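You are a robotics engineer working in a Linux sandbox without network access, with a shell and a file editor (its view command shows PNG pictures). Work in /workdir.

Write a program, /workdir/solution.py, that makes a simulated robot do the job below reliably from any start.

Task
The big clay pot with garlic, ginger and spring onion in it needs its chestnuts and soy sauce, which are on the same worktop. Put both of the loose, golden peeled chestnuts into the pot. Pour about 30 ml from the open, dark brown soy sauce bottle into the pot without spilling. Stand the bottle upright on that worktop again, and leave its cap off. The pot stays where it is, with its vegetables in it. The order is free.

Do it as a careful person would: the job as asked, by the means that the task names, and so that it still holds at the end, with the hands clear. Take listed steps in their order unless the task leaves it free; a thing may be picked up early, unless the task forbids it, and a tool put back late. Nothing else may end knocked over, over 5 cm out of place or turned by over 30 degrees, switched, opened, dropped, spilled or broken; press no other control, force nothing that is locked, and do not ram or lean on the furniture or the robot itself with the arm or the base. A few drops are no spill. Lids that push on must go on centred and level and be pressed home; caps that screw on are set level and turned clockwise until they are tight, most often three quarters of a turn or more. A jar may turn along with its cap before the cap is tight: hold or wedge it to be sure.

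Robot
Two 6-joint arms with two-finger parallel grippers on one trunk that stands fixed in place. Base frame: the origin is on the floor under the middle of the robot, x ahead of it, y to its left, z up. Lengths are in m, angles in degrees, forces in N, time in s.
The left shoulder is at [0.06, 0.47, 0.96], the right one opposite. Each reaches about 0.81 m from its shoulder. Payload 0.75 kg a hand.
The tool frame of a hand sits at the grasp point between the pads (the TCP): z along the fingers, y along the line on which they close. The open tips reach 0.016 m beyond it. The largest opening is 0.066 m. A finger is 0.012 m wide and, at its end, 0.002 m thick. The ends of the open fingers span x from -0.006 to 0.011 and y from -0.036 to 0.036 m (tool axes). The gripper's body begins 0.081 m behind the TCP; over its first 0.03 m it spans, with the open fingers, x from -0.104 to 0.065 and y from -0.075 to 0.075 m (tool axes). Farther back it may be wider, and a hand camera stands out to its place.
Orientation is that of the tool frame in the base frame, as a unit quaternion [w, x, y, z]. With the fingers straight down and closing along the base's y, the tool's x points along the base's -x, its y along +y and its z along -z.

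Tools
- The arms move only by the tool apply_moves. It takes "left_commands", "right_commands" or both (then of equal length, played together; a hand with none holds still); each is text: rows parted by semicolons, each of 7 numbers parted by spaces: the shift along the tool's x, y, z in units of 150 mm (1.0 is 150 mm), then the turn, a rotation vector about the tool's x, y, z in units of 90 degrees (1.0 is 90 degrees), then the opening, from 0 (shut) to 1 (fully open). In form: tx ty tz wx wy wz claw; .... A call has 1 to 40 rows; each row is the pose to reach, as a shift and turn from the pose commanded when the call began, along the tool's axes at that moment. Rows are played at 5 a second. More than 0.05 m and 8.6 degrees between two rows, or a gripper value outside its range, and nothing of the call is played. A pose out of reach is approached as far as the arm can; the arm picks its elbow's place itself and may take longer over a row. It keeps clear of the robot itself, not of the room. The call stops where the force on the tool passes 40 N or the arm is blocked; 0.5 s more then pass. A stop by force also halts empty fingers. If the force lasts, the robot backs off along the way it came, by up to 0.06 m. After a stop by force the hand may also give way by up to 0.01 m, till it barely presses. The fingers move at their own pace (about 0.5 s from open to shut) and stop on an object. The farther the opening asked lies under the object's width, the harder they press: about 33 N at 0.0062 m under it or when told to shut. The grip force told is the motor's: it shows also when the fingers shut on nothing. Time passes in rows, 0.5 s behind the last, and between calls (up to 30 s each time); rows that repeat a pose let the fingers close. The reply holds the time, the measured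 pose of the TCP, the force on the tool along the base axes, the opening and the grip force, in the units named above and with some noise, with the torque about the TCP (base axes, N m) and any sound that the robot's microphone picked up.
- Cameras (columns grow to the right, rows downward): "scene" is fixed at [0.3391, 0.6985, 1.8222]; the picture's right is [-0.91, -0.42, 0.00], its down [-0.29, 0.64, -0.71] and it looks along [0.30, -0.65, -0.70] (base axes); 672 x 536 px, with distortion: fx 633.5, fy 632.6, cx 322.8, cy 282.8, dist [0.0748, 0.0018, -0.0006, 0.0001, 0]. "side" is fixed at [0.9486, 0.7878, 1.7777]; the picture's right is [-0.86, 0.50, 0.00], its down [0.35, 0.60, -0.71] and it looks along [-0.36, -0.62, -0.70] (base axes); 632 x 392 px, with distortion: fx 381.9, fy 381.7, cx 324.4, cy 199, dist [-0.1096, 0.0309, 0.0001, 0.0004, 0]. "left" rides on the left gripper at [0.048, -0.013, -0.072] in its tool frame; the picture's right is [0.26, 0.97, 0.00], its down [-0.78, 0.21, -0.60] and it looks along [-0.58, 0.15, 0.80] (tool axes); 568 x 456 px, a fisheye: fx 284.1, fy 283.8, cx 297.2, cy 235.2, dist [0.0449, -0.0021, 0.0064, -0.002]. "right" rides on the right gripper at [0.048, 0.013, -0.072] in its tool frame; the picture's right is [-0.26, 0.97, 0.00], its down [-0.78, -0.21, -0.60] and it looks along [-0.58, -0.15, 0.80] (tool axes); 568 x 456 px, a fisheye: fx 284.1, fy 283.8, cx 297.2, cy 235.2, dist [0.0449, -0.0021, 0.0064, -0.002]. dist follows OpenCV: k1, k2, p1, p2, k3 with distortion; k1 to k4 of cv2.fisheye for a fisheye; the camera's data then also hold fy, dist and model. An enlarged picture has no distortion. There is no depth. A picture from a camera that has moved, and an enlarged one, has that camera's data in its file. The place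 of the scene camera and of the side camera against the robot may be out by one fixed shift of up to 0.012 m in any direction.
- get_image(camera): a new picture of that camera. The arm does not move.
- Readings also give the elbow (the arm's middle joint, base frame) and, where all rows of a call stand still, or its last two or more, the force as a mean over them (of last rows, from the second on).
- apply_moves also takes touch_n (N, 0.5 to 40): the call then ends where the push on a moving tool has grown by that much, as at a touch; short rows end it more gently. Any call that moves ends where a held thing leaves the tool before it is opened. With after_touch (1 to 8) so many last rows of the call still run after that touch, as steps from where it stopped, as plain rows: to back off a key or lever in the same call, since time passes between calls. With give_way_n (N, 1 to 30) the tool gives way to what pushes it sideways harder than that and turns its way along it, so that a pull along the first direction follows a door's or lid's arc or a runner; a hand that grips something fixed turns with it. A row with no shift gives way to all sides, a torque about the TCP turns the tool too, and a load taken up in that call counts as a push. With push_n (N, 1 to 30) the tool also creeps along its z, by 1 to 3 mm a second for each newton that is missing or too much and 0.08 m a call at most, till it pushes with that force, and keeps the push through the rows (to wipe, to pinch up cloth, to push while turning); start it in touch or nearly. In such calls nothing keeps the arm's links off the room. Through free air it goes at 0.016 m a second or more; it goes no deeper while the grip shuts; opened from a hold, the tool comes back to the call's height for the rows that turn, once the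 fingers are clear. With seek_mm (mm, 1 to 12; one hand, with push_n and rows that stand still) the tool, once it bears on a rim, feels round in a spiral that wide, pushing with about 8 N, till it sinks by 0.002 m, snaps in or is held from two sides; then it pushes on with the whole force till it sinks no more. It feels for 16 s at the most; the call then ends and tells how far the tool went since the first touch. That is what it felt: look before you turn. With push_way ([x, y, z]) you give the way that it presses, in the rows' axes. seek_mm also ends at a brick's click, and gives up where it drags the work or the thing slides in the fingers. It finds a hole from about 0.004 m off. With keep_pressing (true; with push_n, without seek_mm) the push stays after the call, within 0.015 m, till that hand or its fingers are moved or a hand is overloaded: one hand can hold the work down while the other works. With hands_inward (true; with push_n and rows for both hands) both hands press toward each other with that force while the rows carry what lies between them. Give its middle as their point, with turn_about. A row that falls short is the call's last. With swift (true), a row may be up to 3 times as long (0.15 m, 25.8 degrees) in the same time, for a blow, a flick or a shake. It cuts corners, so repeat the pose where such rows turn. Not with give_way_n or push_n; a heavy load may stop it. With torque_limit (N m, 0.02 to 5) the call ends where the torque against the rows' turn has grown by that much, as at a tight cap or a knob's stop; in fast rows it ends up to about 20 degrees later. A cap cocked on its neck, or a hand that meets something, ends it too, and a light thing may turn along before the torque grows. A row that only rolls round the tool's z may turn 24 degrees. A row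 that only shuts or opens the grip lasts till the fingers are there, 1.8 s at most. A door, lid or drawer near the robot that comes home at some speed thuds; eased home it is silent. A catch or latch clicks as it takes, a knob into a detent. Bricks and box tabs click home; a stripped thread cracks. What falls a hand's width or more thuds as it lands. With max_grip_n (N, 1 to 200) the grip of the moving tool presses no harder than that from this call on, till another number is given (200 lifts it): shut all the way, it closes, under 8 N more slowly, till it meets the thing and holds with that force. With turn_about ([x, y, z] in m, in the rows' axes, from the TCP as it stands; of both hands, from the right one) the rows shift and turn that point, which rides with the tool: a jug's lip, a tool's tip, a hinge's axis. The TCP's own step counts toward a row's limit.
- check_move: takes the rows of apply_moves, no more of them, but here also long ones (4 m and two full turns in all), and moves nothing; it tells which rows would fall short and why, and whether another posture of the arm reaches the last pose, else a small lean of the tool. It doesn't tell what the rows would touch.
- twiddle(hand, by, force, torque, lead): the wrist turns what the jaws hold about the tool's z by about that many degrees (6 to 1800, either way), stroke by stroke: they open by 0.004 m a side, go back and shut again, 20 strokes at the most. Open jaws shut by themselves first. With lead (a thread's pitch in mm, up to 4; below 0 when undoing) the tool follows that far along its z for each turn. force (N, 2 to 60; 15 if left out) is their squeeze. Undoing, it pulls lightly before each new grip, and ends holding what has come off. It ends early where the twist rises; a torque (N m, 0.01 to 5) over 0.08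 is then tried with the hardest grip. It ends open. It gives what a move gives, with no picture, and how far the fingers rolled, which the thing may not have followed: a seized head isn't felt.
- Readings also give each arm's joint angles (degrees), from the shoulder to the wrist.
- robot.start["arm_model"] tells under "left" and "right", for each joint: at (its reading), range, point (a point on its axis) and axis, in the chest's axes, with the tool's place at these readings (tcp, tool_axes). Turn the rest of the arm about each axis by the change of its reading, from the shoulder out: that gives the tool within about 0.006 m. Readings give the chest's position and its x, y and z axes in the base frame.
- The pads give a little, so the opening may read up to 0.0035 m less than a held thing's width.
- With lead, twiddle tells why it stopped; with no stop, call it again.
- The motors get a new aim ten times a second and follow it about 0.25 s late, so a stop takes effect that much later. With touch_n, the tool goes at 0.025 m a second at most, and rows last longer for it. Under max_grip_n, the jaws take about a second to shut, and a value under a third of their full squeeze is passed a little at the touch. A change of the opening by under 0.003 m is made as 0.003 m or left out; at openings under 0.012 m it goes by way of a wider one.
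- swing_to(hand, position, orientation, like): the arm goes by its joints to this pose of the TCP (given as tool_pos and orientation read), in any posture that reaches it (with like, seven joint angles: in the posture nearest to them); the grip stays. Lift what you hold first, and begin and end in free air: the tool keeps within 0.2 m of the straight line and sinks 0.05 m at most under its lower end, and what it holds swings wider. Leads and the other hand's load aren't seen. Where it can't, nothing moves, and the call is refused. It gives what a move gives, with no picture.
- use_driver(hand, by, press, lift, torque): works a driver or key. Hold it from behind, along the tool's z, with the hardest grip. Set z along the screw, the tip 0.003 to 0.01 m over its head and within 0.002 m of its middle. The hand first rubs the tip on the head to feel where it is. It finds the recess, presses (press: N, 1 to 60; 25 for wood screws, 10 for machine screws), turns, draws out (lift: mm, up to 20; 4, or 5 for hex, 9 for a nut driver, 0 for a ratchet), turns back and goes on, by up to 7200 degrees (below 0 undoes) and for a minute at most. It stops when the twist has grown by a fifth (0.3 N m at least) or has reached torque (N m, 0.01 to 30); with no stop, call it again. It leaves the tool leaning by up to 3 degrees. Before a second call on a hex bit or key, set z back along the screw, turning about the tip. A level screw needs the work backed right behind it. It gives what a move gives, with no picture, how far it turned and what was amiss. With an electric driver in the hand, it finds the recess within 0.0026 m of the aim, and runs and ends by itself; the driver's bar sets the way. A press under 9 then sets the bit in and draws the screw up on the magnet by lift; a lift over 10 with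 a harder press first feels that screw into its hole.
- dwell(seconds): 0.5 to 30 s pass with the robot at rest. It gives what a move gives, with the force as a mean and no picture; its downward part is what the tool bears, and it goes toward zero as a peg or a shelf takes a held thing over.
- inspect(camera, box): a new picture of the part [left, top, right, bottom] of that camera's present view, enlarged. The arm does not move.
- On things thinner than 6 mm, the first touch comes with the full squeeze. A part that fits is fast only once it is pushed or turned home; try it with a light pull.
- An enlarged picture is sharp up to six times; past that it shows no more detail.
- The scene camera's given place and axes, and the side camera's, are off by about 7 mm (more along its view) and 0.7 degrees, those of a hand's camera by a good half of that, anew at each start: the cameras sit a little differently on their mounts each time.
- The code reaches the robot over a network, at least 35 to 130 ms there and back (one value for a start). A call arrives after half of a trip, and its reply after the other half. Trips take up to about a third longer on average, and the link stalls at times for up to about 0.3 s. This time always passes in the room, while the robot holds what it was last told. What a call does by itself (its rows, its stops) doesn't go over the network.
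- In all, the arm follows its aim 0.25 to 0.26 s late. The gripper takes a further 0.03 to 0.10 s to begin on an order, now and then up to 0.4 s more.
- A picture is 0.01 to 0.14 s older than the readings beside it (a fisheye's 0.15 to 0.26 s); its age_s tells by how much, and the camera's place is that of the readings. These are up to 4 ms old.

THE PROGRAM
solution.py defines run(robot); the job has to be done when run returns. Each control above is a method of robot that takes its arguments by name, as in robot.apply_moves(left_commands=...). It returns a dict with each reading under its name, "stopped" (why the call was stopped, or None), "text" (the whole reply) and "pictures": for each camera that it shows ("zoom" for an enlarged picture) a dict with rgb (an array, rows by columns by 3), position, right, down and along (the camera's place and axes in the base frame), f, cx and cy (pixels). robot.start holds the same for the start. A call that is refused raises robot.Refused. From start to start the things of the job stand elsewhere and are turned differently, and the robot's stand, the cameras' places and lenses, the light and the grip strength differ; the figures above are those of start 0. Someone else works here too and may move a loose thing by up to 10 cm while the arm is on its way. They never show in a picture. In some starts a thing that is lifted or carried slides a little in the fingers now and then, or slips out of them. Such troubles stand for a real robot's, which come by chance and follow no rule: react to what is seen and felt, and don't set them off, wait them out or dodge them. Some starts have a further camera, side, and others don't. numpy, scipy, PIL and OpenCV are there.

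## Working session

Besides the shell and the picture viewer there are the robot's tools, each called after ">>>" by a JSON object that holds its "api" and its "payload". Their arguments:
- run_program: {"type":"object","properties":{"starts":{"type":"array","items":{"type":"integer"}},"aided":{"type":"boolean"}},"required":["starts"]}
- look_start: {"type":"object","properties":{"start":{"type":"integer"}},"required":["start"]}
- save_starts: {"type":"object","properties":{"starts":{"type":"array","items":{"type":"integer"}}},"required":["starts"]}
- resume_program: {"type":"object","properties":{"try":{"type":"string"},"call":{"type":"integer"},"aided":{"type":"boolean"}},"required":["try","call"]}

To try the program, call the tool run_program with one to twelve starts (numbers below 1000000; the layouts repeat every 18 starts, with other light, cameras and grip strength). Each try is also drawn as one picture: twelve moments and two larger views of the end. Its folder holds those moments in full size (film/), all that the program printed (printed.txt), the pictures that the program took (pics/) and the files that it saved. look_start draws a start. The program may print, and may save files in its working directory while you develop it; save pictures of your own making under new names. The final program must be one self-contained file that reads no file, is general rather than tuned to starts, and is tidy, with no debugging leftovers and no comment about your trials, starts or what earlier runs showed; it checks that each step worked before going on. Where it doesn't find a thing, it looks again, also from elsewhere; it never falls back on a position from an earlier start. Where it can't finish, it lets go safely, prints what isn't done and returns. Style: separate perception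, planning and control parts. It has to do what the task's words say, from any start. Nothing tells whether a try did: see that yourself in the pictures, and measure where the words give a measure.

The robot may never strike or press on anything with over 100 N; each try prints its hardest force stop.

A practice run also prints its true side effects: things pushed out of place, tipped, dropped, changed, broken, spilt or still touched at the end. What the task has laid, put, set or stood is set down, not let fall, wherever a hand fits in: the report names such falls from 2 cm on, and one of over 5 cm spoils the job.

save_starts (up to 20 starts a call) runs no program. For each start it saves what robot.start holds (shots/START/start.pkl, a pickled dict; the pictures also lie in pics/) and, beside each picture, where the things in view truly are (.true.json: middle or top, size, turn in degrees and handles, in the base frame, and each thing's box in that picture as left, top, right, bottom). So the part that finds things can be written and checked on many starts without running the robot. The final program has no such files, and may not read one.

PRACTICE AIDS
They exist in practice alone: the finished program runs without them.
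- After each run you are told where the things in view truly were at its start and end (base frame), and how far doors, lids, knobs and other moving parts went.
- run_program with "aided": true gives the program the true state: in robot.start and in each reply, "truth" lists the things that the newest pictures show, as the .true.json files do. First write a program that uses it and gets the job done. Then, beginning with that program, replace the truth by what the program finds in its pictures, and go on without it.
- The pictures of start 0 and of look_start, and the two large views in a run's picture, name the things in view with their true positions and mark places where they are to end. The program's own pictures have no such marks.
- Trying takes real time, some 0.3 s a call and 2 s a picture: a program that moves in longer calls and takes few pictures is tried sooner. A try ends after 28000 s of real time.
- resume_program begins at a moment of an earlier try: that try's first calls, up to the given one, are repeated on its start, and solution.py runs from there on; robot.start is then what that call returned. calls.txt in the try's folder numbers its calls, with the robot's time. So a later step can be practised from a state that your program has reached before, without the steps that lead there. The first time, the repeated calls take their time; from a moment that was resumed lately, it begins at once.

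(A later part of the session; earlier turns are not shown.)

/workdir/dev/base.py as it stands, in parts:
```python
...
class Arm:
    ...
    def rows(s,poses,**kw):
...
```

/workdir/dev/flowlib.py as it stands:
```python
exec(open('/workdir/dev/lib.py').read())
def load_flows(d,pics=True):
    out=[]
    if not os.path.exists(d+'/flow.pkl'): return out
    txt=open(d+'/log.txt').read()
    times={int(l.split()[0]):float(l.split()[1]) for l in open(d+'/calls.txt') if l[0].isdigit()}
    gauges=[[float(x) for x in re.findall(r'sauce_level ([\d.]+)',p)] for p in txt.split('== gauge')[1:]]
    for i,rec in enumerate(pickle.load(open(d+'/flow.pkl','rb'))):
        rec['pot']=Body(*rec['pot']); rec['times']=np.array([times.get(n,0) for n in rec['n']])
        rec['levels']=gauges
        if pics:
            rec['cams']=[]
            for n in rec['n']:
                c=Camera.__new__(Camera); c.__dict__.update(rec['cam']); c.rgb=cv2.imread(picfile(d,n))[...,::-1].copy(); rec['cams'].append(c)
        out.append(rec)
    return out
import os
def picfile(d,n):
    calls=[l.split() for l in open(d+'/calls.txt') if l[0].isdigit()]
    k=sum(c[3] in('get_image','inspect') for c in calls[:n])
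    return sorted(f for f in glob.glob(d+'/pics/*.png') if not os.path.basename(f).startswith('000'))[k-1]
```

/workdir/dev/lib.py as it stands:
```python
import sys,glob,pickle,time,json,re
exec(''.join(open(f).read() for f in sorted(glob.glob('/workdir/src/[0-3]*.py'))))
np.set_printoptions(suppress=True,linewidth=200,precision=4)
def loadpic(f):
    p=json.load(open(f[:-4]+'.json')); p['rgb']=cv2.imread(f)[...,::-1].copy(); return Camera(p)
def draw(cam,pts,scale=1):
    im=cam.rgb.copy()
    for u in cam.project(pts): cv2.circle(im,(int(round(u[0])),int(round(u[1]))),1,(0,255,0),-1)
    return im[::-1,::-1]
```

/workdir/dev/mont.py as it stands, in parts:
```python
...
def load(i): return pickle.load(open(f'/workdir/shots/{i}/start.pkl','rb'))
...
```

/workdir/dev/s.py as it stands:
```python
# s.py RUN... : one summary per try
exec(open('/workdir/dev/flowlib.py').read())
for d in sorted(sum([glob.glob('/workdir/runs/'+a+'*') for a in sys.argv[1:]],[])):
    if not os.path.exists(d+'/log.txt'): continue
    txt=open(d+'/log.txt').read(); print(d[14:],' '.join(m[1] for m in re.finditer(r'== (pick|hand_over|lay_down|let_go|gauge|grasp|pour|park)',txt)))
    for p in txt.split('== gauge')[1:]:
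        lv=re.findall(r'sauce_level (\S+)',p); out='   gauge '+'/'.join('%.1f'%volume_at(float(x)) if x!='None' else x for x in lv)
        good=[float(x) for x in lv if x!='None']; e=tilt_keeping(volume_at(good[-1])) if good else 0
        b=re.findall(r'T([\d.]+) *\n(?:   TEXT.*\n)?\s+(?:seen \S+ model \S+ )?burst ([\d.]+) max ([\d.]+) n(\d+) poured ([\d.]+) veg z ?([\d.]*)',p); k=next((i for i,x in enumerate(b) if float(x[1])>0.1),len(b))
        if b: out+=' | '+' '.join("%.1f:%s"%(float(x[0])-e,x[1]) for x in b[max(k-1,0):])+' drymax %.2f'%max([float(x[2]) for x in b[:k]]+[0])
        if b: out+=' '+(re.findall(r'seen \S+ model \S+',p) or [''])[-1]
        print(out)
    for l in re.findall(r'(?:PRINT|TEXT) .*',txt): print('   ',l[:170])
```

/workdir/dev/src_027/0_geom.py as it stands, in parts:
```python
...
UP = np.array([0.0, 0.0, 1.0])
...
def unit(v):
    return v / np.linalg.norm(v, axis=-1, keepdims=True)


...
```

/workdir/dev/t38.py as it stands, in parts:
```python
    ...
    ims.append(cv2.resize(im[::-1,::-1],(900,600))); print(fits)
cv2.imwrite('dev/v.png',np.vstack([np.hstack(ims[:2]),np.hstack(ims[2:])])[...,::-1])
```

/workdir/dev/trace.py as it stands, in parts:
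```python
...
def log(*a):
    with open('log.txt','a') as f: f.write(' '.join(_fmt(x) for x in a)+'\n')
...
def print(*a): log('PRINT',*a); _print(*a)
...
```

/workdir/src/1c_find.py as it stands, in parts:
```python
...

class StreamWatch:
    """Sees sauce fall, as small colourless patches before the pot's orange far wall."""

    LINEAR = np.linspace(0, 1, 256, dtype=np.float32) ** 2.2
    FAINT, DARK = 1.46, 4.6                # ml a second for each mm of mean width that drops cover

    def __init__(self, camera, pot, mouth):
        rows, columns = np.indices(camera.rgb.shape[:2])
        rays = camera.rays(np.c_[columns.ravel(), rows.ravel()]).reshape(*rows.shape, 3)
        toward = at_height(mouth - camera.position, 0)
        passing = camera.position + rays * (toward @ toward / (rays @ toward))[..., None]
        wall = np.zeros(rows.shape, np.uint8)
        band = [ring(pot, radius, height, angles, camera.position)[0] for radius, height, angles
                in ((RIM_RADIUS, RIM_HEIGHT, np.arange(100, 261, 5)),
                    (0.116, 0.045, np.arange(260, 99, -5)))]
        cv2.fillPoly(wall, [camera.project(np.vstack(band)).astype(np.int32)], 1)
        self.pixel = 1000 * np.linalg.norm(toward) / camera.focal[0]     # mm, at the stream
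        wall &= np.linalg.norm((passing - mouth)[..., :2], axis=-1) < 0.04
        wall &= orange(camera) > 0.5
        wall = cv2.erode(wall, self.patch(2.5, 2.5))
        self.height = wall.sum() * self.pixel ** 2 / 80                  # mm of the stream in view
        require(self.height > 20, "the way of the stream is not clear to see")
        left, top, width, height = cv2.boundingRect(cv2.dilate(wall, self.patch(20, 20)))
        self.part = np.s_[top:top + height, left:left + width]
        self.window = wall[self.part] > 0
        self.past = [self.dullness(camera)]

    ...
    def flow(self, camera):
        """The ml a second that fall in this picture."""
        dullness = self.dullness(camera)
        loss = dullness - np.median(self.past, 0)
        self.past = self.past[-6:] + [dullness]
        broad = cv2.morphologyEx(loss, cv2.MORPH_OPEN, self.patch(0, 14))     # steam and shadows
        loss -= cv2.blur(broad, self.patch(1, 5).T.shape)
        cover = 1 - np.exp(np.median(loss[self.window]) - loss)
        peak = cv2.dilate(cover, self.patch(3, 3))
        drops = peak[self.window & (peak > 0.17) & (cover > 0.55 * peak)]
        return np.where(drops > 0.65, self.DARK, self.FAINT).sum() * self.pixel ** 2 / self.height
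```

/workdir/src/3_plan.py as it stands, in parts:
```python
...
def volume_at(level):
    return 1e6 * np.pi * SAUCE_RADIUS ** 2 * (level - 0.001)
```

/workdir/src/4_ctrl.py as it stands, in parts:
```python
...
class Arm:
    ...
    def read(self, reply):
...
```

```bash
cd /workdir; python3 dev/s.py 029 026 | cut -c1-260
```

```text
026_start1005 pick hand_over lay_down pick hand_over lay_down gauge grasp pour gauge park
   gauge 173.7/171.5 | 0.0:0.0 0.6:1.9 1.1:9.7 1.8:19.9 2.1:26.5 2.4:29.8 2.7:30.6 drymax 0.03 seen 32.4 model 27.6
   gauge 142.5/142.9
    PRINT about 30 ml of sauce poured
    PRINT Done.
026_start1006 pick lay_down pick lay_down gauge grasp pour gauge park
   gauge 161.8/162.7 | 0.7:0.0 1.5:6.8 2.0:10.2 2.5:19.1 2.8:21.4 3.1:28.7 3.5:31.0 drymax 0.00 seen 30.3 model 29.8
   gauge 132.8/133.6
    TEXT stops so far: 1, the hardest at 40 N stopped in row 5 (left hand): the force on the tool passed its limit at 40 N (the readings are from after the stop); the command
    TEXT stops so far: 2, the hardest at 40 N stopped in row 8 (left hand): the force on the tool passed its limit at 40 N (the readings are from after the stop); the command
    TEXT stops so far: 2, the hardest at 40 N
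    TEXT stops so far: 2, the hardest at 40 N
    TEXT stops so far: 2, the hardest at 40 N
    TEXT stops so far: 2, the hardest at 40 N
    PRINT about 29 ml of sauce poured
    PRINT Done.
026_start1007 pick lay_down pick lay_down gauge grasp pour gauge park
   gauge 143.7/144.1 | 1.2:0.0 1.5:1.3 2.0:7.6 2.5:15.4 2.8:17.9 3.3:26.0 3.8:30.1 drymax 0.01 seen 29.6 model 28.4
   gauge 114.6/116.3
    PRINT about 28 ml of sauce poured
    PRINT Done.
026_start1008 pick hand_over lay_down pick hand_over lay_down gauge grasp pour gauge park
   gauge 175.3/174.9 | 0.2:0.0 0.7:0.4 1.0:1.5 1.2:1.7 2.1:12.6 2.7:20.5 2.9:27.4 3.3:30.0 drymax 0.00 seen 30.3 model 28.9
   gauge 145.0/145.8
    PRINT about 30 ml of sauce poured
    PRINT Done.
026_start1009 pick lay_down pick lay_down gauge grasp pour gauge grasp pour gauge park
   gauge 160.6/161.4 | -0.3:0.0 0.3:0.5 1.0:8.7 1.1:10.7 1.9:23.2 2.4:27.2 2.9:30.2 drymax 0.00 seen 29.0 model 29.4
   gauge 136.6/136.1 | 0.3:0.0 1.1:0.2 1.3:0.8 1.8:3.6 2.3:8.8 drymax 0.00 seen 7.3 model 7.2
   gauge 127.3/127.3
    PRINT about 34 ml of sauce poured
    PRINT Done.
026_start1010 pick hand_over lay_down pick hand_over lay_down gauge grasp pour gauge park
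   gauge 193.0/193.0 | 0.6:0.0 1.2:9.1 1.6:11.3 2.2:20.3 2.4:21.8 3.1:30.9 drymax 0.06 seen 24.2 model 30.2
   gauge 166.1/166.5
    PRINT about 27 ml of sauce poured
    PRINT Done.
026_start1011 pick lay_down pick lay_down gauge grasp pour gauge park
   gauge 183.8/184.2 | 1.2:0.0 1.9:1.3 2.0:3.7 2.8:12.3 3.1:13.7 3.5:21.9 4.1:25.9 4.7:31.9 drymax 0.09 seen 29.0 model 29.5
   gauge 153.4/153.0
    PRINT about 31 ml of sauce poured
    PRINT Done.
026_start1022 pick hand_over lay_down pick hand_over lay_down gauge grasp pour gauge park
   gauge 185.9/186.3 | -0.3:0.0 -0.0:0.5 0.1:0.5 1.1:1.4 1.3:7.9 2.0:17.2 2.2:19.4 2.9:30.1 drymax 0.00 seen 27.3 model 26.7
   gauge 158.9/158.9
    PRINT about 27 ml of sauce poured
    PRINT Done.
029_start2024 pick lay_down pick lay_down gauge grasp pour gauge park
   gauge 158.5/158.5 | -1.1:0.0 -0.0:0.2 -0.0:0.1 0.7:2.1 1.4:7.7 1.7:14.1 2.1:20.0 2.8:26.5 2.8:28.1 3.5:30.6 drymax 0.00 seen 26.0 model 33.4
   gauge 123.1/123.1
    TEXT heard: thud
    PRINT about 35 ml of sauce poured
    PRINT Done.
029_start2035 pick lay_down pick lay_down gauge grasp pour gauge park
   gauge 180.8/180.8 | -0.1:0.0 0.5:0.9 0.8:9.8 1.0:11.7 1.8:18.1 2.4:28.9 2.5:30.0 drymax 0.12 seen 28.1 model 31.0
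   gauge 155.9/156.4
    PRINT about 25 ml of sauce poured
    PRINT Done.
029_start2037 pick lay_down pick lay_down gauge grasp pour gauge park
   gauge 143.3/143.3 | 2.3:0.1 3.1:4.3 3.1:9.0 3.5:11.5 4.3:22.3 4.8:30.1 drymax 0.23 seen 29.2 model 29.6
   gauge 108.3/107.9
    PRINT about 35 ml of sauce poured
    PRINT Done.
029_start2042 pick lay_down pick lay_down gauge grasp pour gauge park
   gauge 182.1/182.5 | 0.3:0.0 0.8:0.5 1.4:6.9 1.4:9.3 2.3:20.2 2.8:28.3 3.5:31.4 drymax 0.27 seen 28.9 model 32.3
   gauge 151.3/150.5
    PRINT about 31 ml of sauce poured
    PRINT Done.
029_start2055 pick lay_down pick lay_down gauge grasp pour gauge park
   gauge 154.7/154.3 | 1.7:0.0 2.2:2.3 2.8:7.6 3.3:15.5 4.0:26.4 4.0:28.2 4.6:30.1 drymax 0.25 seen 29.8 model 29.7
   gauge 122.2/121.8
    TEXT heard: thud
    TEXT heard: thud
    PRINT about 32 ml of sauce poured
    PRINT Done.
029_start2073 pick lay_down pick lay_down gauge grasp pour gauge park
   gauge 183.3/183.8 | 1.0:0.0 1.4:0.5 1.5:0.5 2.5:7.0 2.6:8.4 3.6:22.1 3.8:23.6 4.7:30.1 drymax 0.02 seen 25.0 model 31.8
   gauge 152.2/151.3
    PRINT about 32 ml of sauce poured
    PRINT Done.
```

```bash
cd /workdir && cat dev/flowlib.py; echo ------; cat dev/t39.py; echo -----; cat dev/t34.py; echo ----; head -c 1500 dev/hop4.py; for s in 2024 2055; do grep -B3 -A3 "thud" runs/029_start$s/log.txt | cut -c1-190; done
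```

```text
exec(open('/workdir/dev/lib.py').read())
def load_flows(d,pics=True):
    out=[]
    if not os.path.exists(d+'/flow.pkl'): return out
    txt=open(d+'/log.txt').read()
    times={int(l.split()[0]):float(l.split()[1]) for l in open(d+'/calls.txt') if l[0].isdigit()}
    gauges=[[float(x) for x in re.findall(r'sauce_level ([\d.]+)',p)] for p in txt.split('== gauge')[1:]]
    for i,rec in enumerate(pickle.load(open(d+'/flow.pkl','rb'))):
        rec['pot']=Body(*rec['pot']); rec['times']=np.array([times.get(n,0) for n in rec['n']])
        rec['levels']=gauges
        if pics:
            rec['cams']=[]
            for n in rec['n']:
                c=Camera.__new__(Camera); c.__dict__.update(rec['cam']); c.rgb=cv2.imread(picfile(d,n))[...,::-1].copy(); rec['cams'].append(c)
        out.append(rec)
    return out
import os
def picfile(d,n):
    calls=[l.split() for l in open(d+'/calls.txt') if l[0].isdigit()]
    k=sum(c[3] in('get_image','inspect') for c in calls[:n])
    return sorted(f for f in glob.glob(d+'/pics/*.png') if not os.path.basename(f).startswith('000'))[k-1]
------
# replays recorded pours through the built FlowMeter
exec(open('/workdir/dev/flowlib.py').read()); exec(open('/workdir/src/4_ctrl.py').read())
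for d in sorted(sum([glob.glob('runs/'+a+'*') for a in sys.argv[1:]],[])):
  txt=open(d+'/log.txt').read(); mt,mT=np.array([(float(t),float(T)) for t,T in re.findall(r' #\d+ t([\d.]+) r .* T([\d.]+)',txt)]).T
  r=load_flows(d)[0]; L=[np.median(l) for l in r['levels'] if l]
  class Wt:
    pot=r['pot']; it=iter(r['cams'])
    def look(s): pass
    def enlarge(s,*a): return next(s.it)
  m=FlowMeter(Wt(),r['spot']); t0=time.process_time()
  for t in r['times'][1:]: m.count(t,m.stream.flow(m.glance()),mT[np.searchsorted(mt,t)-1])
  print(d,'gauged %.1f seen %.1f model %.1f'%(volume_at(L[0])-volume_at(L[1]),m.seen,m.drained[m.brim]),'ms/frame %.0f'%((time.process_time()-t0)*1000/len(m.times)))
-----
exec(open('/workdir/dev/lib.py').read())
D=[r for r in pickle.load(open('dev/feats.pkl','rb')) if r['V0']-r['V1']>12]
def prep(r):
    t=r['t']; q=1.46*r['F'][:,1]+3.15*r['F'][:,3]; P=np.r_[0,np.cumsum((q[1:]+q[:-1])/2*np.diff(t))]
    mt,mT=np.array(r['moves']).T
    ts=np.arange(t[0],t[-1]+2,.1); th=mT[np.maximum(np.searchsorted(mt-.35,ts)-1,0)]
    keep={a:volume_kept(a) for a in set(th)}
    free=np.array([r['V0']-keep[a] for a in th])
    tail=0 if th[np.searchsorted(ts,t[-1])-1]<th.max()-2 else q[t>t[-1]-1].mean()*.6
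    return ts,free,np.interp(ts,t,P),P[-1]+tail,r['V0']-r['V1']
X=[prep(r) for r in D]
offs=np.arange(-15,50,.25)
def model(free,tau,g=1):
    P=np.zeros(len(offs)); out=[]
    for f in free: P=P+np.maximum(g*(f-offs)-P,0)*.1/tau; out.append(P)
    return np.array(out)
y=np.array([x[4] for x in X]); m=np.array([x[3] for x in X]); print('meter',(m-y).round(0),np.std(m-y).round(2))
for tau in (2.5,3,4):
  for mark in (4,6,9):
    e=[]
    for ts,free,P,Pend,got in X:
        M=model(free,tau); k=np.argmax(P>mark); j=np.argmin(abs(M[k]-P[k])); e.append(M[-1,j])
    e=np.array(e); A=np.c_[m,e]; x=np.linalg.lstsq(A,y,rcond=None)[0]
    print(tau,mark,'model',(e-y).round(0),np.std(e-y).round(2),'blend',x.round(2),np.std(A@x-y).round(2))
----

import pickle
plan_stream_view=lambda kin,pot: plan_pot_view(kin,pot,.2)
def _pour(self, arm, watcher):
    R=arm.robot._r; rec=dict(v=0,rows=[],filled=self.filled); _S['rec']=rec
    brim = tilt_keeping(self.filled)
    arm.settle(plan_pour(arm.kin, self.held, arm.pot, 55, 0.22), 0.02, 1)
    goal = plan_pour(arm.kin, self.held, arm.pot, brim - 10, 0.18)
    arm.settle(goal, 0.006, 3, step=0.01); self.check_held(arm); wide=watcher.look(); box=ring(watcher.pot,.13,.05,np.arange(0,360,10),wide.position)[0]; watcher.enlarge(wide,box)
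    def note(r,what):
        [log('SOUND',r.get('t'),l) for l in r['text'].split('\n') if 'heard' in l]
        rec['rows'].append((r.get('t'),what,[(t['name'],t['centre'],t.get('tilt')) for t in r.get('truth',[]) if t['name'][:3] in('gar','gin','spr','cla','soy')]))
    def wait(n):
        for _ in range(n): note(R.dwell(seconds=.5),'w')
    tilt=self.tip(arm,brim+.5-tilt_of(arm.pose,self.held),rows=10); note(arm.reply,'tip %.2f'%(tilt-brim))
    tilt=self.tip(arm,brim+3.6-tilt,rows=2); note(arm.reply,'tip %.2f'%(tilt-brim)); wait(3)
    self.tip(arm,-8); note(arm.reply,'back'); wait(22); watcher.enlarge(wide,box)
    self.poured=30
    pickle.dump(rec,open('hop.pkl','wb'))
Sauce.pour=_pour
Chestnuts.do=lambda s:[]
DOSE_SLACK=29
Worktop.park=lambda s:None
    seen 25.1 model 29.9 burst 28.1 max 3.59 n15 poured 0.0 veg z 
 #326 t154.9 r n1 Pose([ 0.6382 -0.0803  1.0757] y14 p19) err [  2.   2. -16.] [-1.6  0.4 -0.5] F [-0.  1. -1.] w 0.0488 g33 q [ 41  36  59 -64  28 -20] T86.48 
    seen 26.0 model 33.4 burst 30.6 max 2.01 n1 poured 0.0 veg z 
   TEXT heard: thud
 #328 t155.9 r n1 Pose([ 0.6386 -0.0804  1.076 ] y14 p18) err [  2.   2. -16.] [-1.1  0.7 -0.5] F [7. 8. 1.] w 0.0488 g33 q [ 41  36  60 -65  28 -11] T79.21 
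== stand right (Body([ 0.6379 -0.2031  0.913 ] ax [0. 0.]), Pose([ 0.646  -0.2032  0.9932] y24 p14), Pose([ 0.6483 -0.1995  1.0037] y25 p12), 0, 15) wall 1794
 #329 t158.5 r n10 Pose([ 0.6286 -0.0886  1.1068] y14 p20) err [  8.   8. -45.] [-2.4  2.8 -2. ] F [  1.  -0. -12.] w 0.0488 g33 q [ 41  33  58 -54  32   7] T51.19 
 #372 t175.0 r n1 Pose([ 0.6635 -0.0901  1.0821] y12 p7) err [  1.   2. -16.] [-1.5  0.3 -1.1] F [-9. -6. -3.] w 0.0495 g24 q [ 40  39  61 -90  27  15] T80.87 
== stand right (Body([ 0.6715 -0.1806  0.9086] ax [0. 0.]), Pose([ 0.6776 -0.1746  0.99  ] y25 p14), Pose([ 0.6762 -0.1727  0.9876] y26 p15), 0, 15) wall 1798
 #373 t177.7 r n10 Pose([ 0.6547 -0.1003  1.1065] y12 p12) err [  6.   8. -47.] [-2.6  2.6 -2.5] F [  4.   3. -12.] w 0.0495 g24 q [ 39  35  59 -68  29  22] T51.00 
   TEXT heard: thud
 #374 t181.4 r n16 Pose([ 0.6459 -0.1944  1.1544] y26 p30) err [  9.   6. -41.] [ 0.4  3.9 -0.3] F [ 7.  4. -9.] w 0.0495 g24 q [25 24 57  2 40  1] T14.79 
 #375 get_image right
    refind_held (Body([ 0.0794 -0.0014  0.0129] [-0.966  0.015 -0.258]), 0.6766) (1.9s)
--
 #381 t193.1 r n1 Pose([ 0.6791 -0.1773  0.991 ] y25 p15) err [ 1. -1. -4.] [-0.   0.9 -0.2] F [3. 1. 3.] w 0.0495 g24 q [25 35 80 -1 -9  4] T0.06 
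 #382 t193.9 r n1 Pose([ 0.6793 -0.1772  0.99  ] y25 p14) err [ 1. -1.  2.] [-0.1  0.3 -0.3] F [3. 0. 6.] w 0.0495 g23 q [ 25  35  81  -1 -10   4] T0.52 
 #383 t194.6 r n1 Pose([ 0.6802 -0.1766  0.99  ] y25 p14) err [ 2. -1.  9.] [-0.1 -0.5 -0.3] F [ 2. -1.  8.] w 0.0495 g24 q [ 25  36  81  -1 -11   3] T1.36 
   TEXT heard: thud
 #384 t195.4 r n1 Pose([ 0.6804 -0.1764  0.99  ] y25 p13) err [ 2. -0. 16.] [-0.1 -1.3 -0.3] F [ 2. -1. 11.] w 0.0495 g24 q [ 25  36  81  -1 -12   3] T2.11 
 #385 t196.4 r n1 Pose([ 0.6806 -0.177   0.9784] y25 p14) err [ 2. -1.  4.] [ 0.1 -0.4 -0.4] F [ 0. -1.  4.] w 0.066 g0 q [ 25  37  81   0 -12   3] 
 #386 t198.9 r n9 Pose([ 0.5972 -0.2158  0.9677] y25 p17) err [  2.   1. -21.] [-0.   2.4 -0.3] F [16.  7. -6.] w 0.066 g0 q [ 26  22 106   0 -20   2] 
```

View /workdir/runs/029_start2024/film.png

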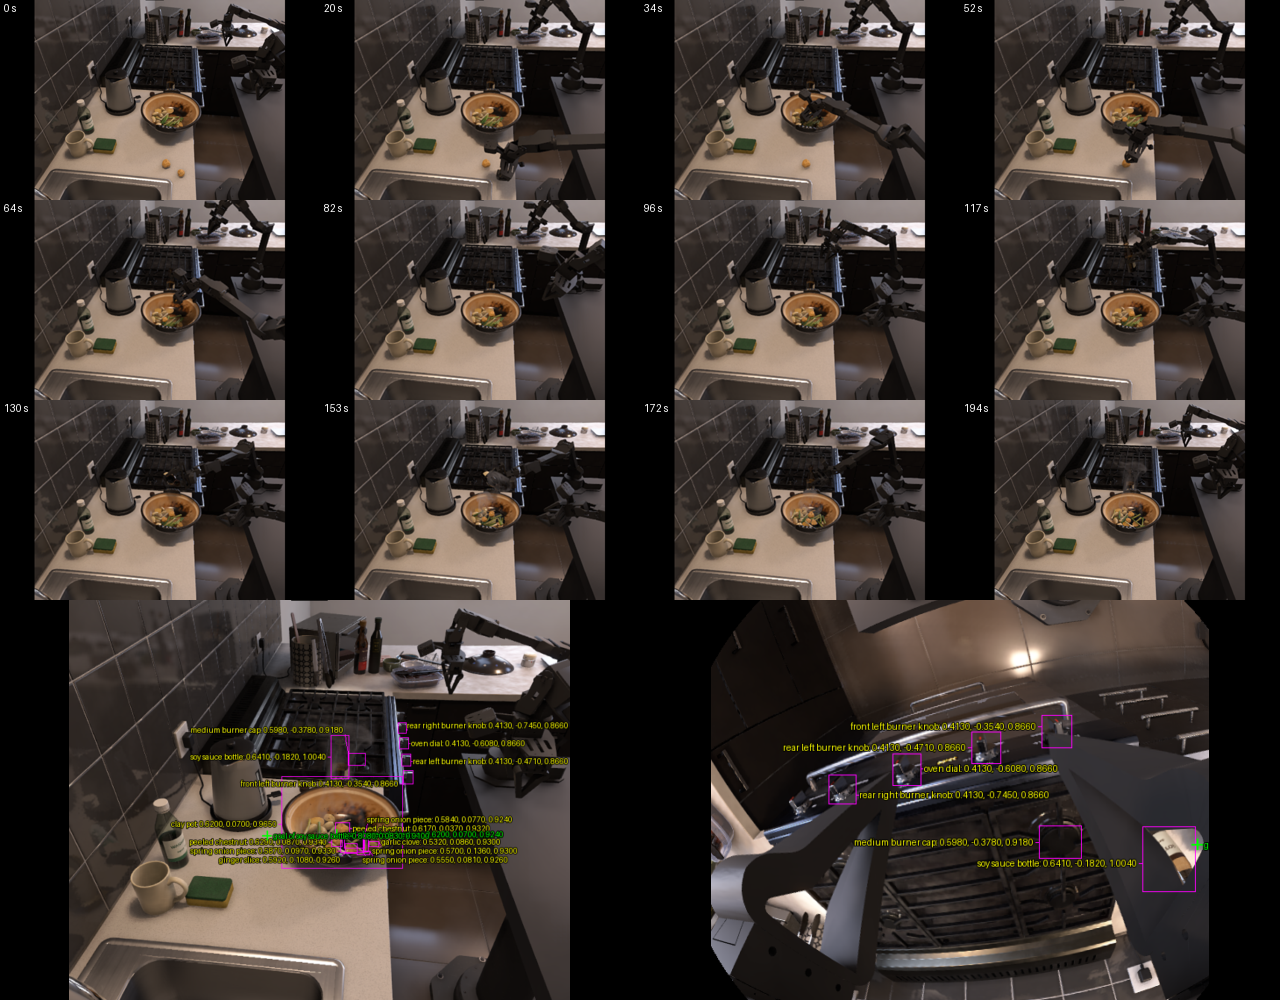

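```bash
cd /workdir && ls runs/*/hop.pkl | tr '\n' ' '; echo; python3 - <<'E'
import pickle,glob,numpy as np
for f in sorted(glob.glob('/workdir/runs/*/hop.pkl')):
    r=pickle.load(open(f,'rb')); rows=[x for x in r['rows'] if x[2]]
    z=[max([t[1][2] for t in x[2] if t[0][:3] in('gar','gin','spr')]+[0.91]) for x in rows]
    print(f[14:28],r.get('v'),'%.0f-%.0f'%(rows[0][0] or 0,rows[-1][0] or 0),' '.join('%d'%((v-.91)*1000) for v in z)[:150])
E
grep -l "heard: thud" runs/*/log.txt | cut -c6-20 | tr '\n' ' '
```

```text
runs/020_start133/hop.pkl runs/020_start151/hop.pkl runs/020_start169/hop.pkl runs/020_start187/hop.pkl runs/021_start133/hop.pkl runs/021_start151/hop.pkl runs/021_start169/hop.pkl runs/021_start187/hop.pkl runs/022_start114/hop.pkl runs/022_start117/hop.pkl runs/022_start123/hop.pkl runs/022_start126/hop.pkl runs/022_start127/hop.pkl runs/022_start128/hop.pkl runs/022_start133/hop.pkl runs/022_start151/hop.pkl runs/023_start117/hop.pkl runs/023_start123/hop.pkl runs/023_start126/hop.pkl runs/023_start133/hop.pkl runs/024_start117/hop.pkl runs/024_start123/hop.pkl runs/024_start126/hop.pkl runs/024_start133/hop.pkl 
020_start133/h 2 52-135 26 26 26 26 26 26 26 26 26 26 26 26 26 26 26 26 26 26 26 26 26 26 26 26 26 26 26 26 26 26 26 26 26 26 26 26 26 26 26 23 27 25 25 25 25 25 25 25 25 25 
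020_start151/h 2 52-139 23 23 23 23 26 26 26 26 26 26 26 26 26 26 26 26 26 26 26 26 26 26 26 26 26 26 31 23 23 40 30 30 30 30 30 30 30 30 30 30 30 30 30 30 42 28 27 26 27 27 
020_start169/h 2 54-138 23 23 23 23 23 23 23 23 23 23 23 23 23 23 23 23 23 23 23 23 23 23 23 23 23 23 23 23 23 23 23 23 23 23 23 23 23 23 23 23 23 23 23 23 23 23 23 23 23 23 
020_start187/h 2 53-137 23 23 23 23 23 23 23 23 23 23 23 23 26 23 26 26 26 26 26 26 26 23 26 23 26 26 26 26 23 23 25 25 25 25 25 25 25 25 25 25 25 25 25 24 23 28 24 24 24 24 
021_start133/h 1 54-126 26 26 26 26 26 26 26 26 26 26 26 26 26 26 26 26 26 26 26 26 26 26 26 26 26 26 26 26 26 26 26 26 26 26 26 26 26 26 26 26 26 26 26 45 158 25 25 25 25 25
021_start151/h 1 54-127 26 26 26 26 26 26 26 26 26 26 26 26 26 26 26 26 26 26 26 26 26 26 26 26 26 26 26 26 26 26 26 26 26 26 26 26 26 26 26 26 26 27 27 27 27 27 27 27 27 27 
021_start169/h 1 54-131 26 26 26 26 26 26 26 26 26 26 26 26 26 26 26 26 26 26 26 26 26 26 26 26 26 26 26 26 26 26 26 26 26 26 26 27 26 26 31 26 26 26 26 26 26 26 26 26 26 26 
021_start187/h 1 53-131 26 26 26 26 26 26 26 26 26 26 26 26 26 26 26 26 26 26 26 26 26 26 26 26 26 26 26 26 26 26 26 26 26 26 26 26 26 26 26 26 26 26 26 26 26 26 26 26 26 26 
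022_start114/h 0 67-176 26 26 26 26 26 26 26 26 26 26 26 26 26 26 26 26 26 26 26 26 26 26 26 26 26 26 26 26 26 26 26 26 26 26 26 26 26 26 26 26 26 26 26 26 26 26 26 26 26 26 
022_start117/h 0 54-156 26 26 26 26 26 26 26 26 26 26 26 26 26 26 26 26 26 26 26 26 26 26 26 26 26 26 26 26 26 26 26 26 26 26 26 26 26 26 26 26 26 45 25 26 26 26 26 26 26 26 
022_start123/h 0 63-169 26 26 26 26 26 26 26 26 26 26 26 26 26 26 26 26 26 26 26 26 26 26 26 26 26 26 26 26 26 26 26 26 26 26 26 26 26 26 26 27 27 27 27 27 27 27 27 27 27 27 
022_start126/h 0 72-171 26 26 26 26 26 26 26 26 26 26 26 26 26 26 26 26 26 26 26 26 26 26 26 26 26 26 26 26 26 26 26 26 26 26 26 26 26 36 26 26 26 26 26 26 26 26 26 26 26 26 
022_start127/h 0 113-219 26 26 26 26 26 26 26 26 26 26 26 26 26 26 26 26 26 26 26 26 26 26 26 26 26 26 26 26 26 25 25 25 25 25 25 24 24 24 24 24 24 59 26 26 26 26 26 26 26 26 
022_start128/h 0 53-141 25 25 25 25 25 25 25 25 25 25 25 25 25 25 25 25 25 25 25 25 25 25 24 24 24 24 24 23 23 23 23 25 25 25 25 25 25 25 25 25 25 25 25 25 25 25 25 25 25 25 
022_start133/h 0 67-176 26 26 26 26 26 26 26 26 26 26 26 26 26 26 26 26 26 26 26 26 26 26 26 26 26 26 26 26 26 26 26 26 26 26 26 26 26 26 26 26 26 26 26 26 26 26 26 26 26 26 
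022_start151/h 0 56-154 26 26 26 26 26 26 26 26 26 26 26 26 26 26 26 26 26 26 26 26 26 26 26 26 26 26 26 26 26 26 26 26 26 26 26 26 26 26 26 26 26 26 26 26 26 26 26 26 26 26 
023_start117/h 0 70-127 26 26 26 26 26 26 26 26 26 26 26 26 26 26 26 26 26 26 26 26 26 26 26 26 26 26 26 26 26 26 26 26 26 26 26 26 26 26 26 26 26 26 26 26 26 26 26 26 26 26 
023_start123/h 0 69-118 26 26 26 26 26 26 26 26 26 26 26 26 26 26 26 26 26 26 26 26 26 26 26 26 26 26 26 26 26 26 26 26 26 26 26 26 26 26 26 26 26 26 26 26 26 26 26 26 26 26 
023_start126/h 0 68-94 26 26 26 26 26 26 26 26 26 26 26 26 26 26 26 26 26 26 26 26 26 26 26 26 26 26 26 26 26 26 26 26 26 26 26 26 26 26 26 26 26 26 26 26 26 26 26 26 26 26 
023_start133/h 0 66-102 26 26 26 26 26 26 26 26 26 26 26 26 26 26 26 26 26 26 26 26 26 26 26 26 26 26 26 26 26 26 26 26 26 26 26 26 26 26 26 26 26 26 26 26 26 26 26 26 26 26 
024_start117/h 0 73-103 26 26 26 26 42 26 26 26 26 29 29 29 29 29 29 29 29 29 29 29 29 29 29 29 29 29 29 29
024_start123/h 0 72-101 26 26 26 26 26 26 26 26 26 26 26 26 26 26 26 26 26 26 26 26 26 26 26 26 26 26 26 26
024_start126/h 0 71-99 26 26 26 26 26 28 27 27 27 27 27 27 27 27 27 27 27 27 27 27 27 27 27 27 27 27 27 26
024_start133/h 0 73-102 26 26 26 26 26 26 28 28 28 28 28 28 28 28 28 28 28 28 28 28 28 28 28 28 28 28 28 28
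014_start111/lo 014_start122/lo 014_start124/lo 017_start117/lo 019_start126/lo 019_start133/lo 021_start133/lo 022_start117/lo 022_start126/lo 022_start133/lo 029_start2024/l 029_start2055/l 
```

```bash
cd /workdir && cat > dev/t45.py <<'E'
import pickle,glob,numpy as np,itertools,sys
from scipy.optimize import linear_sum_assignment as lsa
for f in sorted(glob.glob('/workdir/runs/02[2-4]*/hop.pkl')):
    r=pickle.load(open(f,'rb')); rows=[x for x in r['rows'] if x[2] and x[0]]
    out=[];prev=None;last=''
    for t,what,th in rows:
        P=np.array([x[1] for x in th if x[0][:3] in('gar','gin','spr')])
        if what!='w' and what[:3]!=last[:3] or what[:3]=='bac': out.append('[%s@%.0f]'%(what,t))
        if what!='w': last=what
        if prev is not None and len(P) and len(prev):
            D=np.linalg.norm(P[:,None]-prev[None],axis=2); i,j=lsa(D); m=D[i,j].max()
            if m>.006 and len(P)==len(prev): out.append('%.0f:%d'%(t,m*1000))
        prev=P
    print(f[14:26],' '.join(out)[:330],'end %.0f'%rows[-1][0])
E
python3 dev/t45.py
```

```text
022_start114 [tip 0.02@67] 133:58 134:106 135:106 138:11 156:8 157:64 [back@166] end 176
022_start117 [tip 0.11@54] 98:46 99:33 100:39 101:9 102:10 111:130 [back@145] end 156
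022_start123 [tip 0.41@63] 64:9 98:8 100:7 101:8 102:9 104:48 106:10 110:14 113:6 114:7 137:82 138:82 142:24 [back@158] end 169
022_start126 [tip 0.30@72] 101:86 105:6 107:6 108:7 110:44 114:6 127:10 128:7 130:9 131:80 133:149 134:149 [back@160] 161:104 end 171
022_start127 [tip 0.29@113] 135:13 143:13 157:47 158:41 162:8 164:6 170:18 171:13 [back@208] end 219
022_start128 [tip 0.30@53] 75:43 83:8 84:48 99:20 100:7 106:15 108:6 121:19 128:26 129:23 [back@131] 131:40 132:43 133:63 134:6 135:9 136:46 end 141
022_start133 [tip 0.19@67] 100:45 107:45 117:45 127:45 150:8 151:9 152:29 153:29 154:9 156:8 158:8 [back@165] 167:48 168:8 169:10 170:49 end 176
022_start151 [tip 0.42@56] 109:45 120:45 124:56 [back@144] 145:7 146:12 147:12 148:12 end 154
023_start117 [tip 0.31@70] [back@99] [end@127] end 127
023_start123 [tip 0.24@69] 73:44 80:43 84:49 [back@93] 93:42 [end@118] 118:40 end 118
023_start126 [tip -0.05@68] [back@83] 83:8 [end@94] end 94
023_start133 [tip 0.37@66] [back@86] 86:8 [end@102] 102:37 end 102
024_start117 [tip -0.27@73] 77:122 [back@78] 78:28 79:6 80:11 81:43 82:77 end 103
024_start123 [tip 0.22@72] [back@77] 78:19 80:9 81:26 82:8 end 101
024_start126 [tip -0.97@71] 74:41 [back@76] 76:29 77:9 80:45 81:128 82:18 93:59 97:29 98:24 end 99
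024_start133 [tip -0.53@73] [back@78] 78:7 80:45 81:14 end 102
```

```bash
cd /workdir && cat > dev/t46.py <<'E'
# one strong-flow frame per pour with the window's outline, and a min-composite
exec(open('/workdir/dev/flowlib.py').read())
tiles=[]
for d in sorted(sum([glob.glob('runs/'+a+'*') for a in sys.argv[1:]],[])):
    r=load_flows(d)[0]; w=StreamWatch(r['cams'][0],r['pot'],r['spot']); m=np.array(r['m'])
    k=np.argsort(m)[-8]+1; im=r['cams'][k].rgb.copy()
    full=np.zeros(im.shape[:2],np.uint8); full[w.part]=w.window
    cv2.drawContours(im,cv2.findContours(full,cv2.RETR_LIST,cv2.CHAIN_APPROX_NONE)[0],-1,(0,255,0),1)
    cv2.putText(im,'%s h%.0f px%.2f %.1f'%(d[-4:],w.height,w.pixel,m[k-1]),(5,20),0,.7,(255,255,255),2)
    im=cv2.resize(im,(int(im.shape[1]*440/im.shape[0]),440)); t=np.zeros((440,480,3),np.uint8); t[:,:min(480,im.shape[1])]=im[:,:480]; tiles.append(t)
while len(tiles)%3: tiles.append(tiles[0]*0)
cv2.imwrite('dev/v.png',np.vstack([np.hstack(tiles[i:i+3]) for i in range(0,len(tiles),3)])[...,::-1])
E
python3 dev/t46.py 029
```

```text
(no output)
```

View /workdir/dev/v.png

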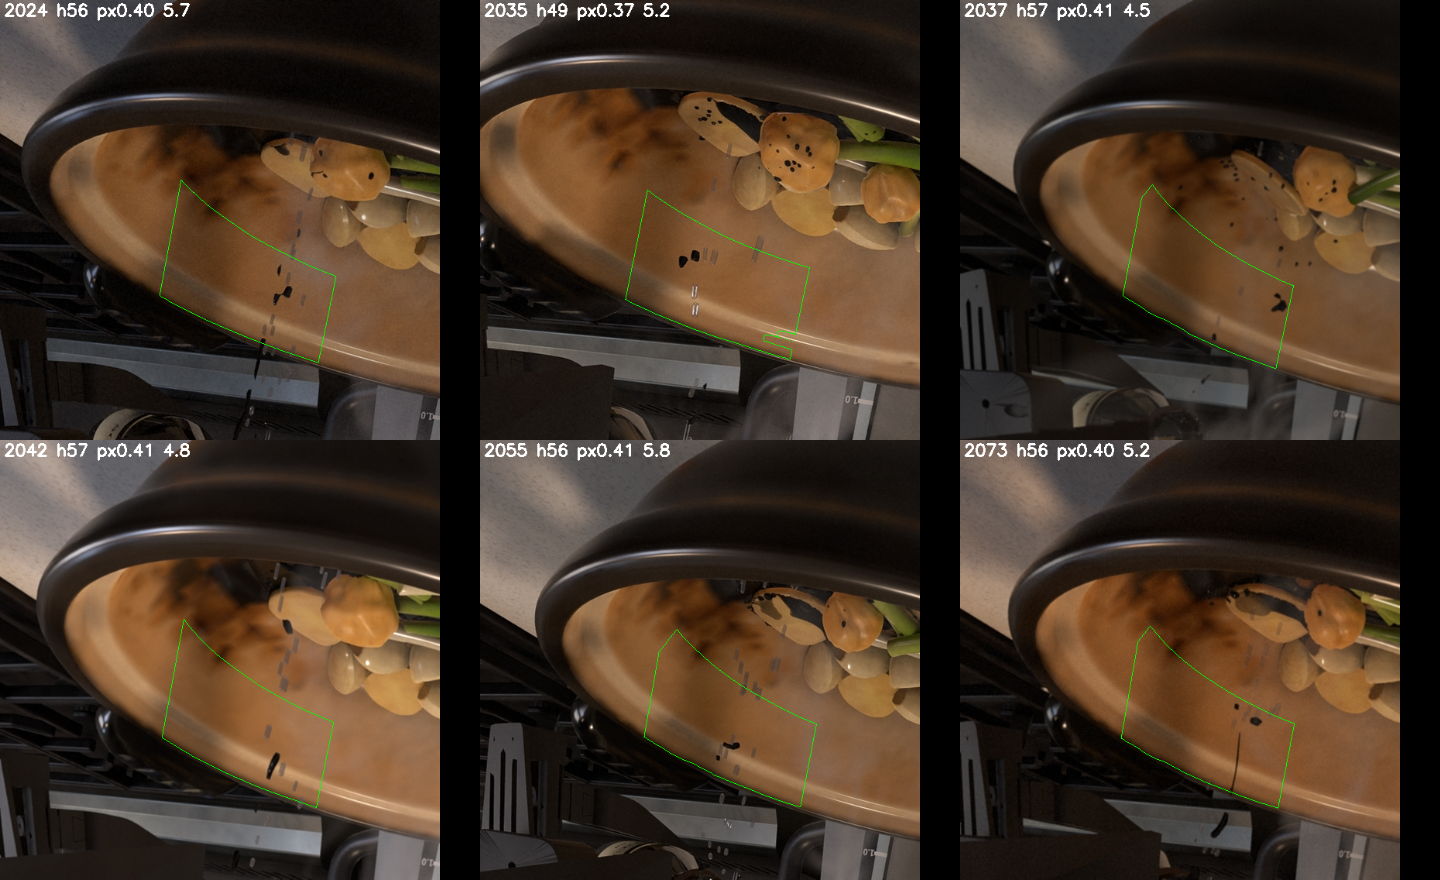

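```bash
cd /workdir && ls runs/*/flow.pkl | cut -c6-20 | tr '\n' ' '; echo; cat dev/lib.py | head -20; cat dev/t29.py | head -50; nproc
```

```text
016_start109/fl 016_start111/fl 017_start114/fl 017_start117/fl 017_start120/fl 017_start123/fl 018_start111/fl 018_start114/fl 018_start117/fl 018_start123/fl 019_start126/fl 019_start127/fl 019_start128/fl 019_start133/fl 025_start1001/f 025_start1002/f 025_start1003/f 025_start1004/f 026_start1005/f 026_start1006/f 026_start1007/f 026_start1008/f 026_start1009/f 026_start1010/f 026_start1011/f 026_start1022/f 029_start2024/f 029_start2035/f 029_start2037/f 029_start2042/f 029_start2055/f 029_start2073/f 
import sys,glob,pickle,time,json,re
exec(''.join(open(f).read() for f in sorted(glob.glob('/workdir/src/[0-3]*.py'))))
np.set_printoptions(suppress=True,linewidth=200,precision=4)
def loadpic(f):
    p=json.load(open(f[:-4]+'.json')); p['rgb']=cv2.imread(f)[...,::-1].copy(); return Camera(p)
def draw(cam,pts,scale=1):
    im=cam.rgb.copy()
    for u in cam.project(pts): cv2.circle(im,(int(round(u[0])),int(round(u[1]))),1,(0,255,0),-1)
    return im[::-1,::-1]
# caches the cropped watcher frames of all pours, with times and gauged amounts
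exec(open('/workdir/dev/flowlib.py').read())
for d in sorted(sum([glob.glob('runs/'+a+'*') for a in sys.argv[1:]],[])):
  try: flows=load_flows(d)
  except Exception as e: print(d,'skip',e); continue
  txt=open(d+'/log.txt').read()
  moves=[(float(t),float(T)) for t,T in re.findall(r' #\d+ t([\d.]+) r .* T([\d.]+)',txt)]
  for i,r in enumerate(flows):
    W=StreamWatch(r['cams'][0],r['pot'],r['spot'])
    L=[np.median(l) for l in r['levels'] if l]; L=[l for j,l in enumerate(L) if j==0 or len(flows)>1 or j==len(L)-1]
    if len(L)<i+2: print(d,'no gauge'); continue
    win=np.zeros(r['cams'][0].rgb.shape[:2],bool)
    if hasattr(W,'part'): win[W.part]=W.window
    else: win=W.window
    ys,xs=np.nonzero(win); sl=np.s_[max(ys.min()-25,0):ys.max()+26,max(xs.min()-25,0):xs.max()+26]
    t=r['times']
    os.makedirs('dev/pours',exist_ok=True)
    pickle.dump(dict(d=d[5:],i=i,rgb=np.array([c.rgb[sl] for c in r['cams']]),window=win[sl],t=t,V0=volume_at(L[i]),V1=volume_at(L[i+1]),moves=[m for m in moves if t[1]-1<m[0]<t[-1]+3],pixel=W.pixel,height=W.height),open('dev/pours/%s_%d.pkl'%(d[5:],i),'wb'))
    print(d,i,len(t),'%.1f'%(volume_at(L[i])-volume_at(L[i+1])),flush=True)
2
```

```bash
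cd /workdir && cat > dev/t47.py <<'E'
# caches drop pixels with their places in the stream's plane
exec(open('/workdir/dev/flowlib.py').read())
src=open('src/1c_find.py').read(); src=src[src.index('class StreamWatch'):]
src=src.replace('< 0.04\n','< 0.06\n        self.passing,self.toward=passing,toward\n').replace('''        drops = peak[''','''        sel=self.window & (peak > 0.17) & (cover > 0.55 * peak); self.last=(np.flatnonzero(sel[self.window]).astype(np.int32),peak[sel],cover[sel])
        drops = peak[''').replace('/ 80','/ 120').replace('self.height > 20','True')
exec(src)
os.makedirs('dev/drops',exist_ok=True)
for d in sorted(sum([glob.glob('runs/'+a+'*') for a in sys.argv[1:]],[])):
  try: flows=load_flows(d)
  except Exception as e: print(d,'skip',e); continue
  txt=open(d+'/log.txt').read()
  moves=[(float(t),float(T)) for t,T in re.findall(r' #\d+ t([\d.]+) r .* T([\d.]+)',txt)]
  for i,r in enumerate(flows):
    L=[np.median(l) for l in r['levels'] if l]; L=[l for j,l in enumerate(L) if j==0 or len(flows)>1 or j==len(L)-1]
    if len(L)<i+2: print(d,'no gauge'); continue
    W=StreamWatch(r['cams'][0],r['pot'],r['spot']); F=[]
    for c in r['cams'][1:]: W.flow(c); F.append(W.last)
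    P=W.passing[W.part][W.window]; side=np.cross(UP,unit(W.toward)); t=r['times'][1:]
    pickle.dump(dict(d=d[5:],i=i,F=F,s=(P-r['spot'])@side*1000,z=(P[:,2]-r['pot'].foot[2])*1000,mouth=r['spot']-r['pot'].foot,dist=np.linalg.norm(W.toward),side=side,t=t,V0=volume_at(L[i]),V1=volume_at(L[i+1]),moves=[m for m in moves if t[0]-1<m[0]<t[-1]+3],pixel=W.pixel,own=np.array(r['m']),owntimes=pickle.load(open(d+'/flow.pkl','rb'))[i].get('times')),open('dev/drops/%s_%d.pkl'%(d[5:],i),'wb'))
    print(d,i,len(t),'%.1f'%(volume_at(L[i])-volume_at(L[i+1])),np.round(r['spot']-r['pot'].foot,3),flush=True)
E
(python3 dev/t47.py 016 017 018 019 > /tmp/a.txt 2>&1 &  python3 dev/t47.py 025 026 029 > /tmp/b.txt 2>&1; wait); cat /tmp/a.txt /tmp/b.txt
```

```text
runs/016_start109 skip string indices must be integers, not 'str'
runs/016_start111 skip string indices must be integers, not 'str'
runs/017_start114 0 120 30.1 [-0.012 -0.043  0.212]
runs/017_start117 0 104 20.7 [-0.008 -0.044  0.218]
runs/017_start120 0 128 28.2 [-0.024 -0.054  0.213]
runs/017_start123 0 84 17.7 [-0.012 -0.037  0.219]
runs/018_start111 0 264 30.1 [-0.032 -0.063  0.212]
runs/018_start114 0 323 35.2 [-0.012 -0.043  0.212]
runs/018_start117 0 172 47.6 [-0.008 -0.05   0.217]
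runs/018_start123 0 178 29.5 [-0.011 -0.041  0.217]
runs/019_start126 0 369 24.2 [-0.017 -0.039  0.212]
runs/019_start126 1 165 7.0 [-0.016 -0.04   0.208]
runs/019_start127 0 162 35.4 [-0.021 -0.053  0.217]
runs/019_start128 0 242 23.6 [-0.017 -0.041  0.214]
runs/019_start128 1 136 3.8 [-0.016 -0.04   0.211]
runs/019_start133 0 241 24.4 [-0.029 -0.046  0.213]
runs/019_start133 1 68 0.0 [-0.018 -0.048  0.212]
runs/019_start133 2 136 7.2 [-0.022 -0.052  0.212]
runs/025_start1001 0 153 28.7 [-0.013 -0.046  0.22 ]
runs/025_start1002 0 108 38.1 [-0.014 -0.045  0.215]
runs/025_start1003 0 191 40.3 [-0.015 -0.043  0.218]
runs/025_start1004 0 99 31.2 [-0.01  -0.043  0.218]
runs/026_start1005 0 269 29.9 [-0.013 -0.041  0.216]
runs/026_start1006 0 104 29.1 [-0.014 -0.046  0.215]
runs/026_start1007 0 267 28.5 [-0.014 -0.046  0.214]
runs/026_start1008 0 160 29.7 [-0.015 -0.041  0.215]
runs/026_start1009 0 129 24.7 [-0.021 -0.055  0.214]
runs/026_start1009 1 82 9.1 [-0.025 -0.055  0.214]
runs/026_start1010 0 113 26.8 [-0.016 -0.042  0.22 ]
runs/026_start1011 0 156 30.8 [-0.031 -0.063  0.215]
runs/026_start1022 0 157 27.2 [-0.01  -0.043  0.217]
runs/029_start2024 0 214 35.4 [-0.026 -0.062  0.214]
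runs/029_start2035 0 137 24.7 [-0.013 -0.051  0.218]
runs/029_start2037 0 144 35.2 [-0.035 -0.064  0.218]
runs/029_start2042 0 99 31.4 [-0.028 -0.065  0.218]
runs/029_start2055 0 240 32.5 [-0.037 -0.065  0.222]
runs/029_start2073 0 237 31.8 [-0.034 -0.065  0.223]
```

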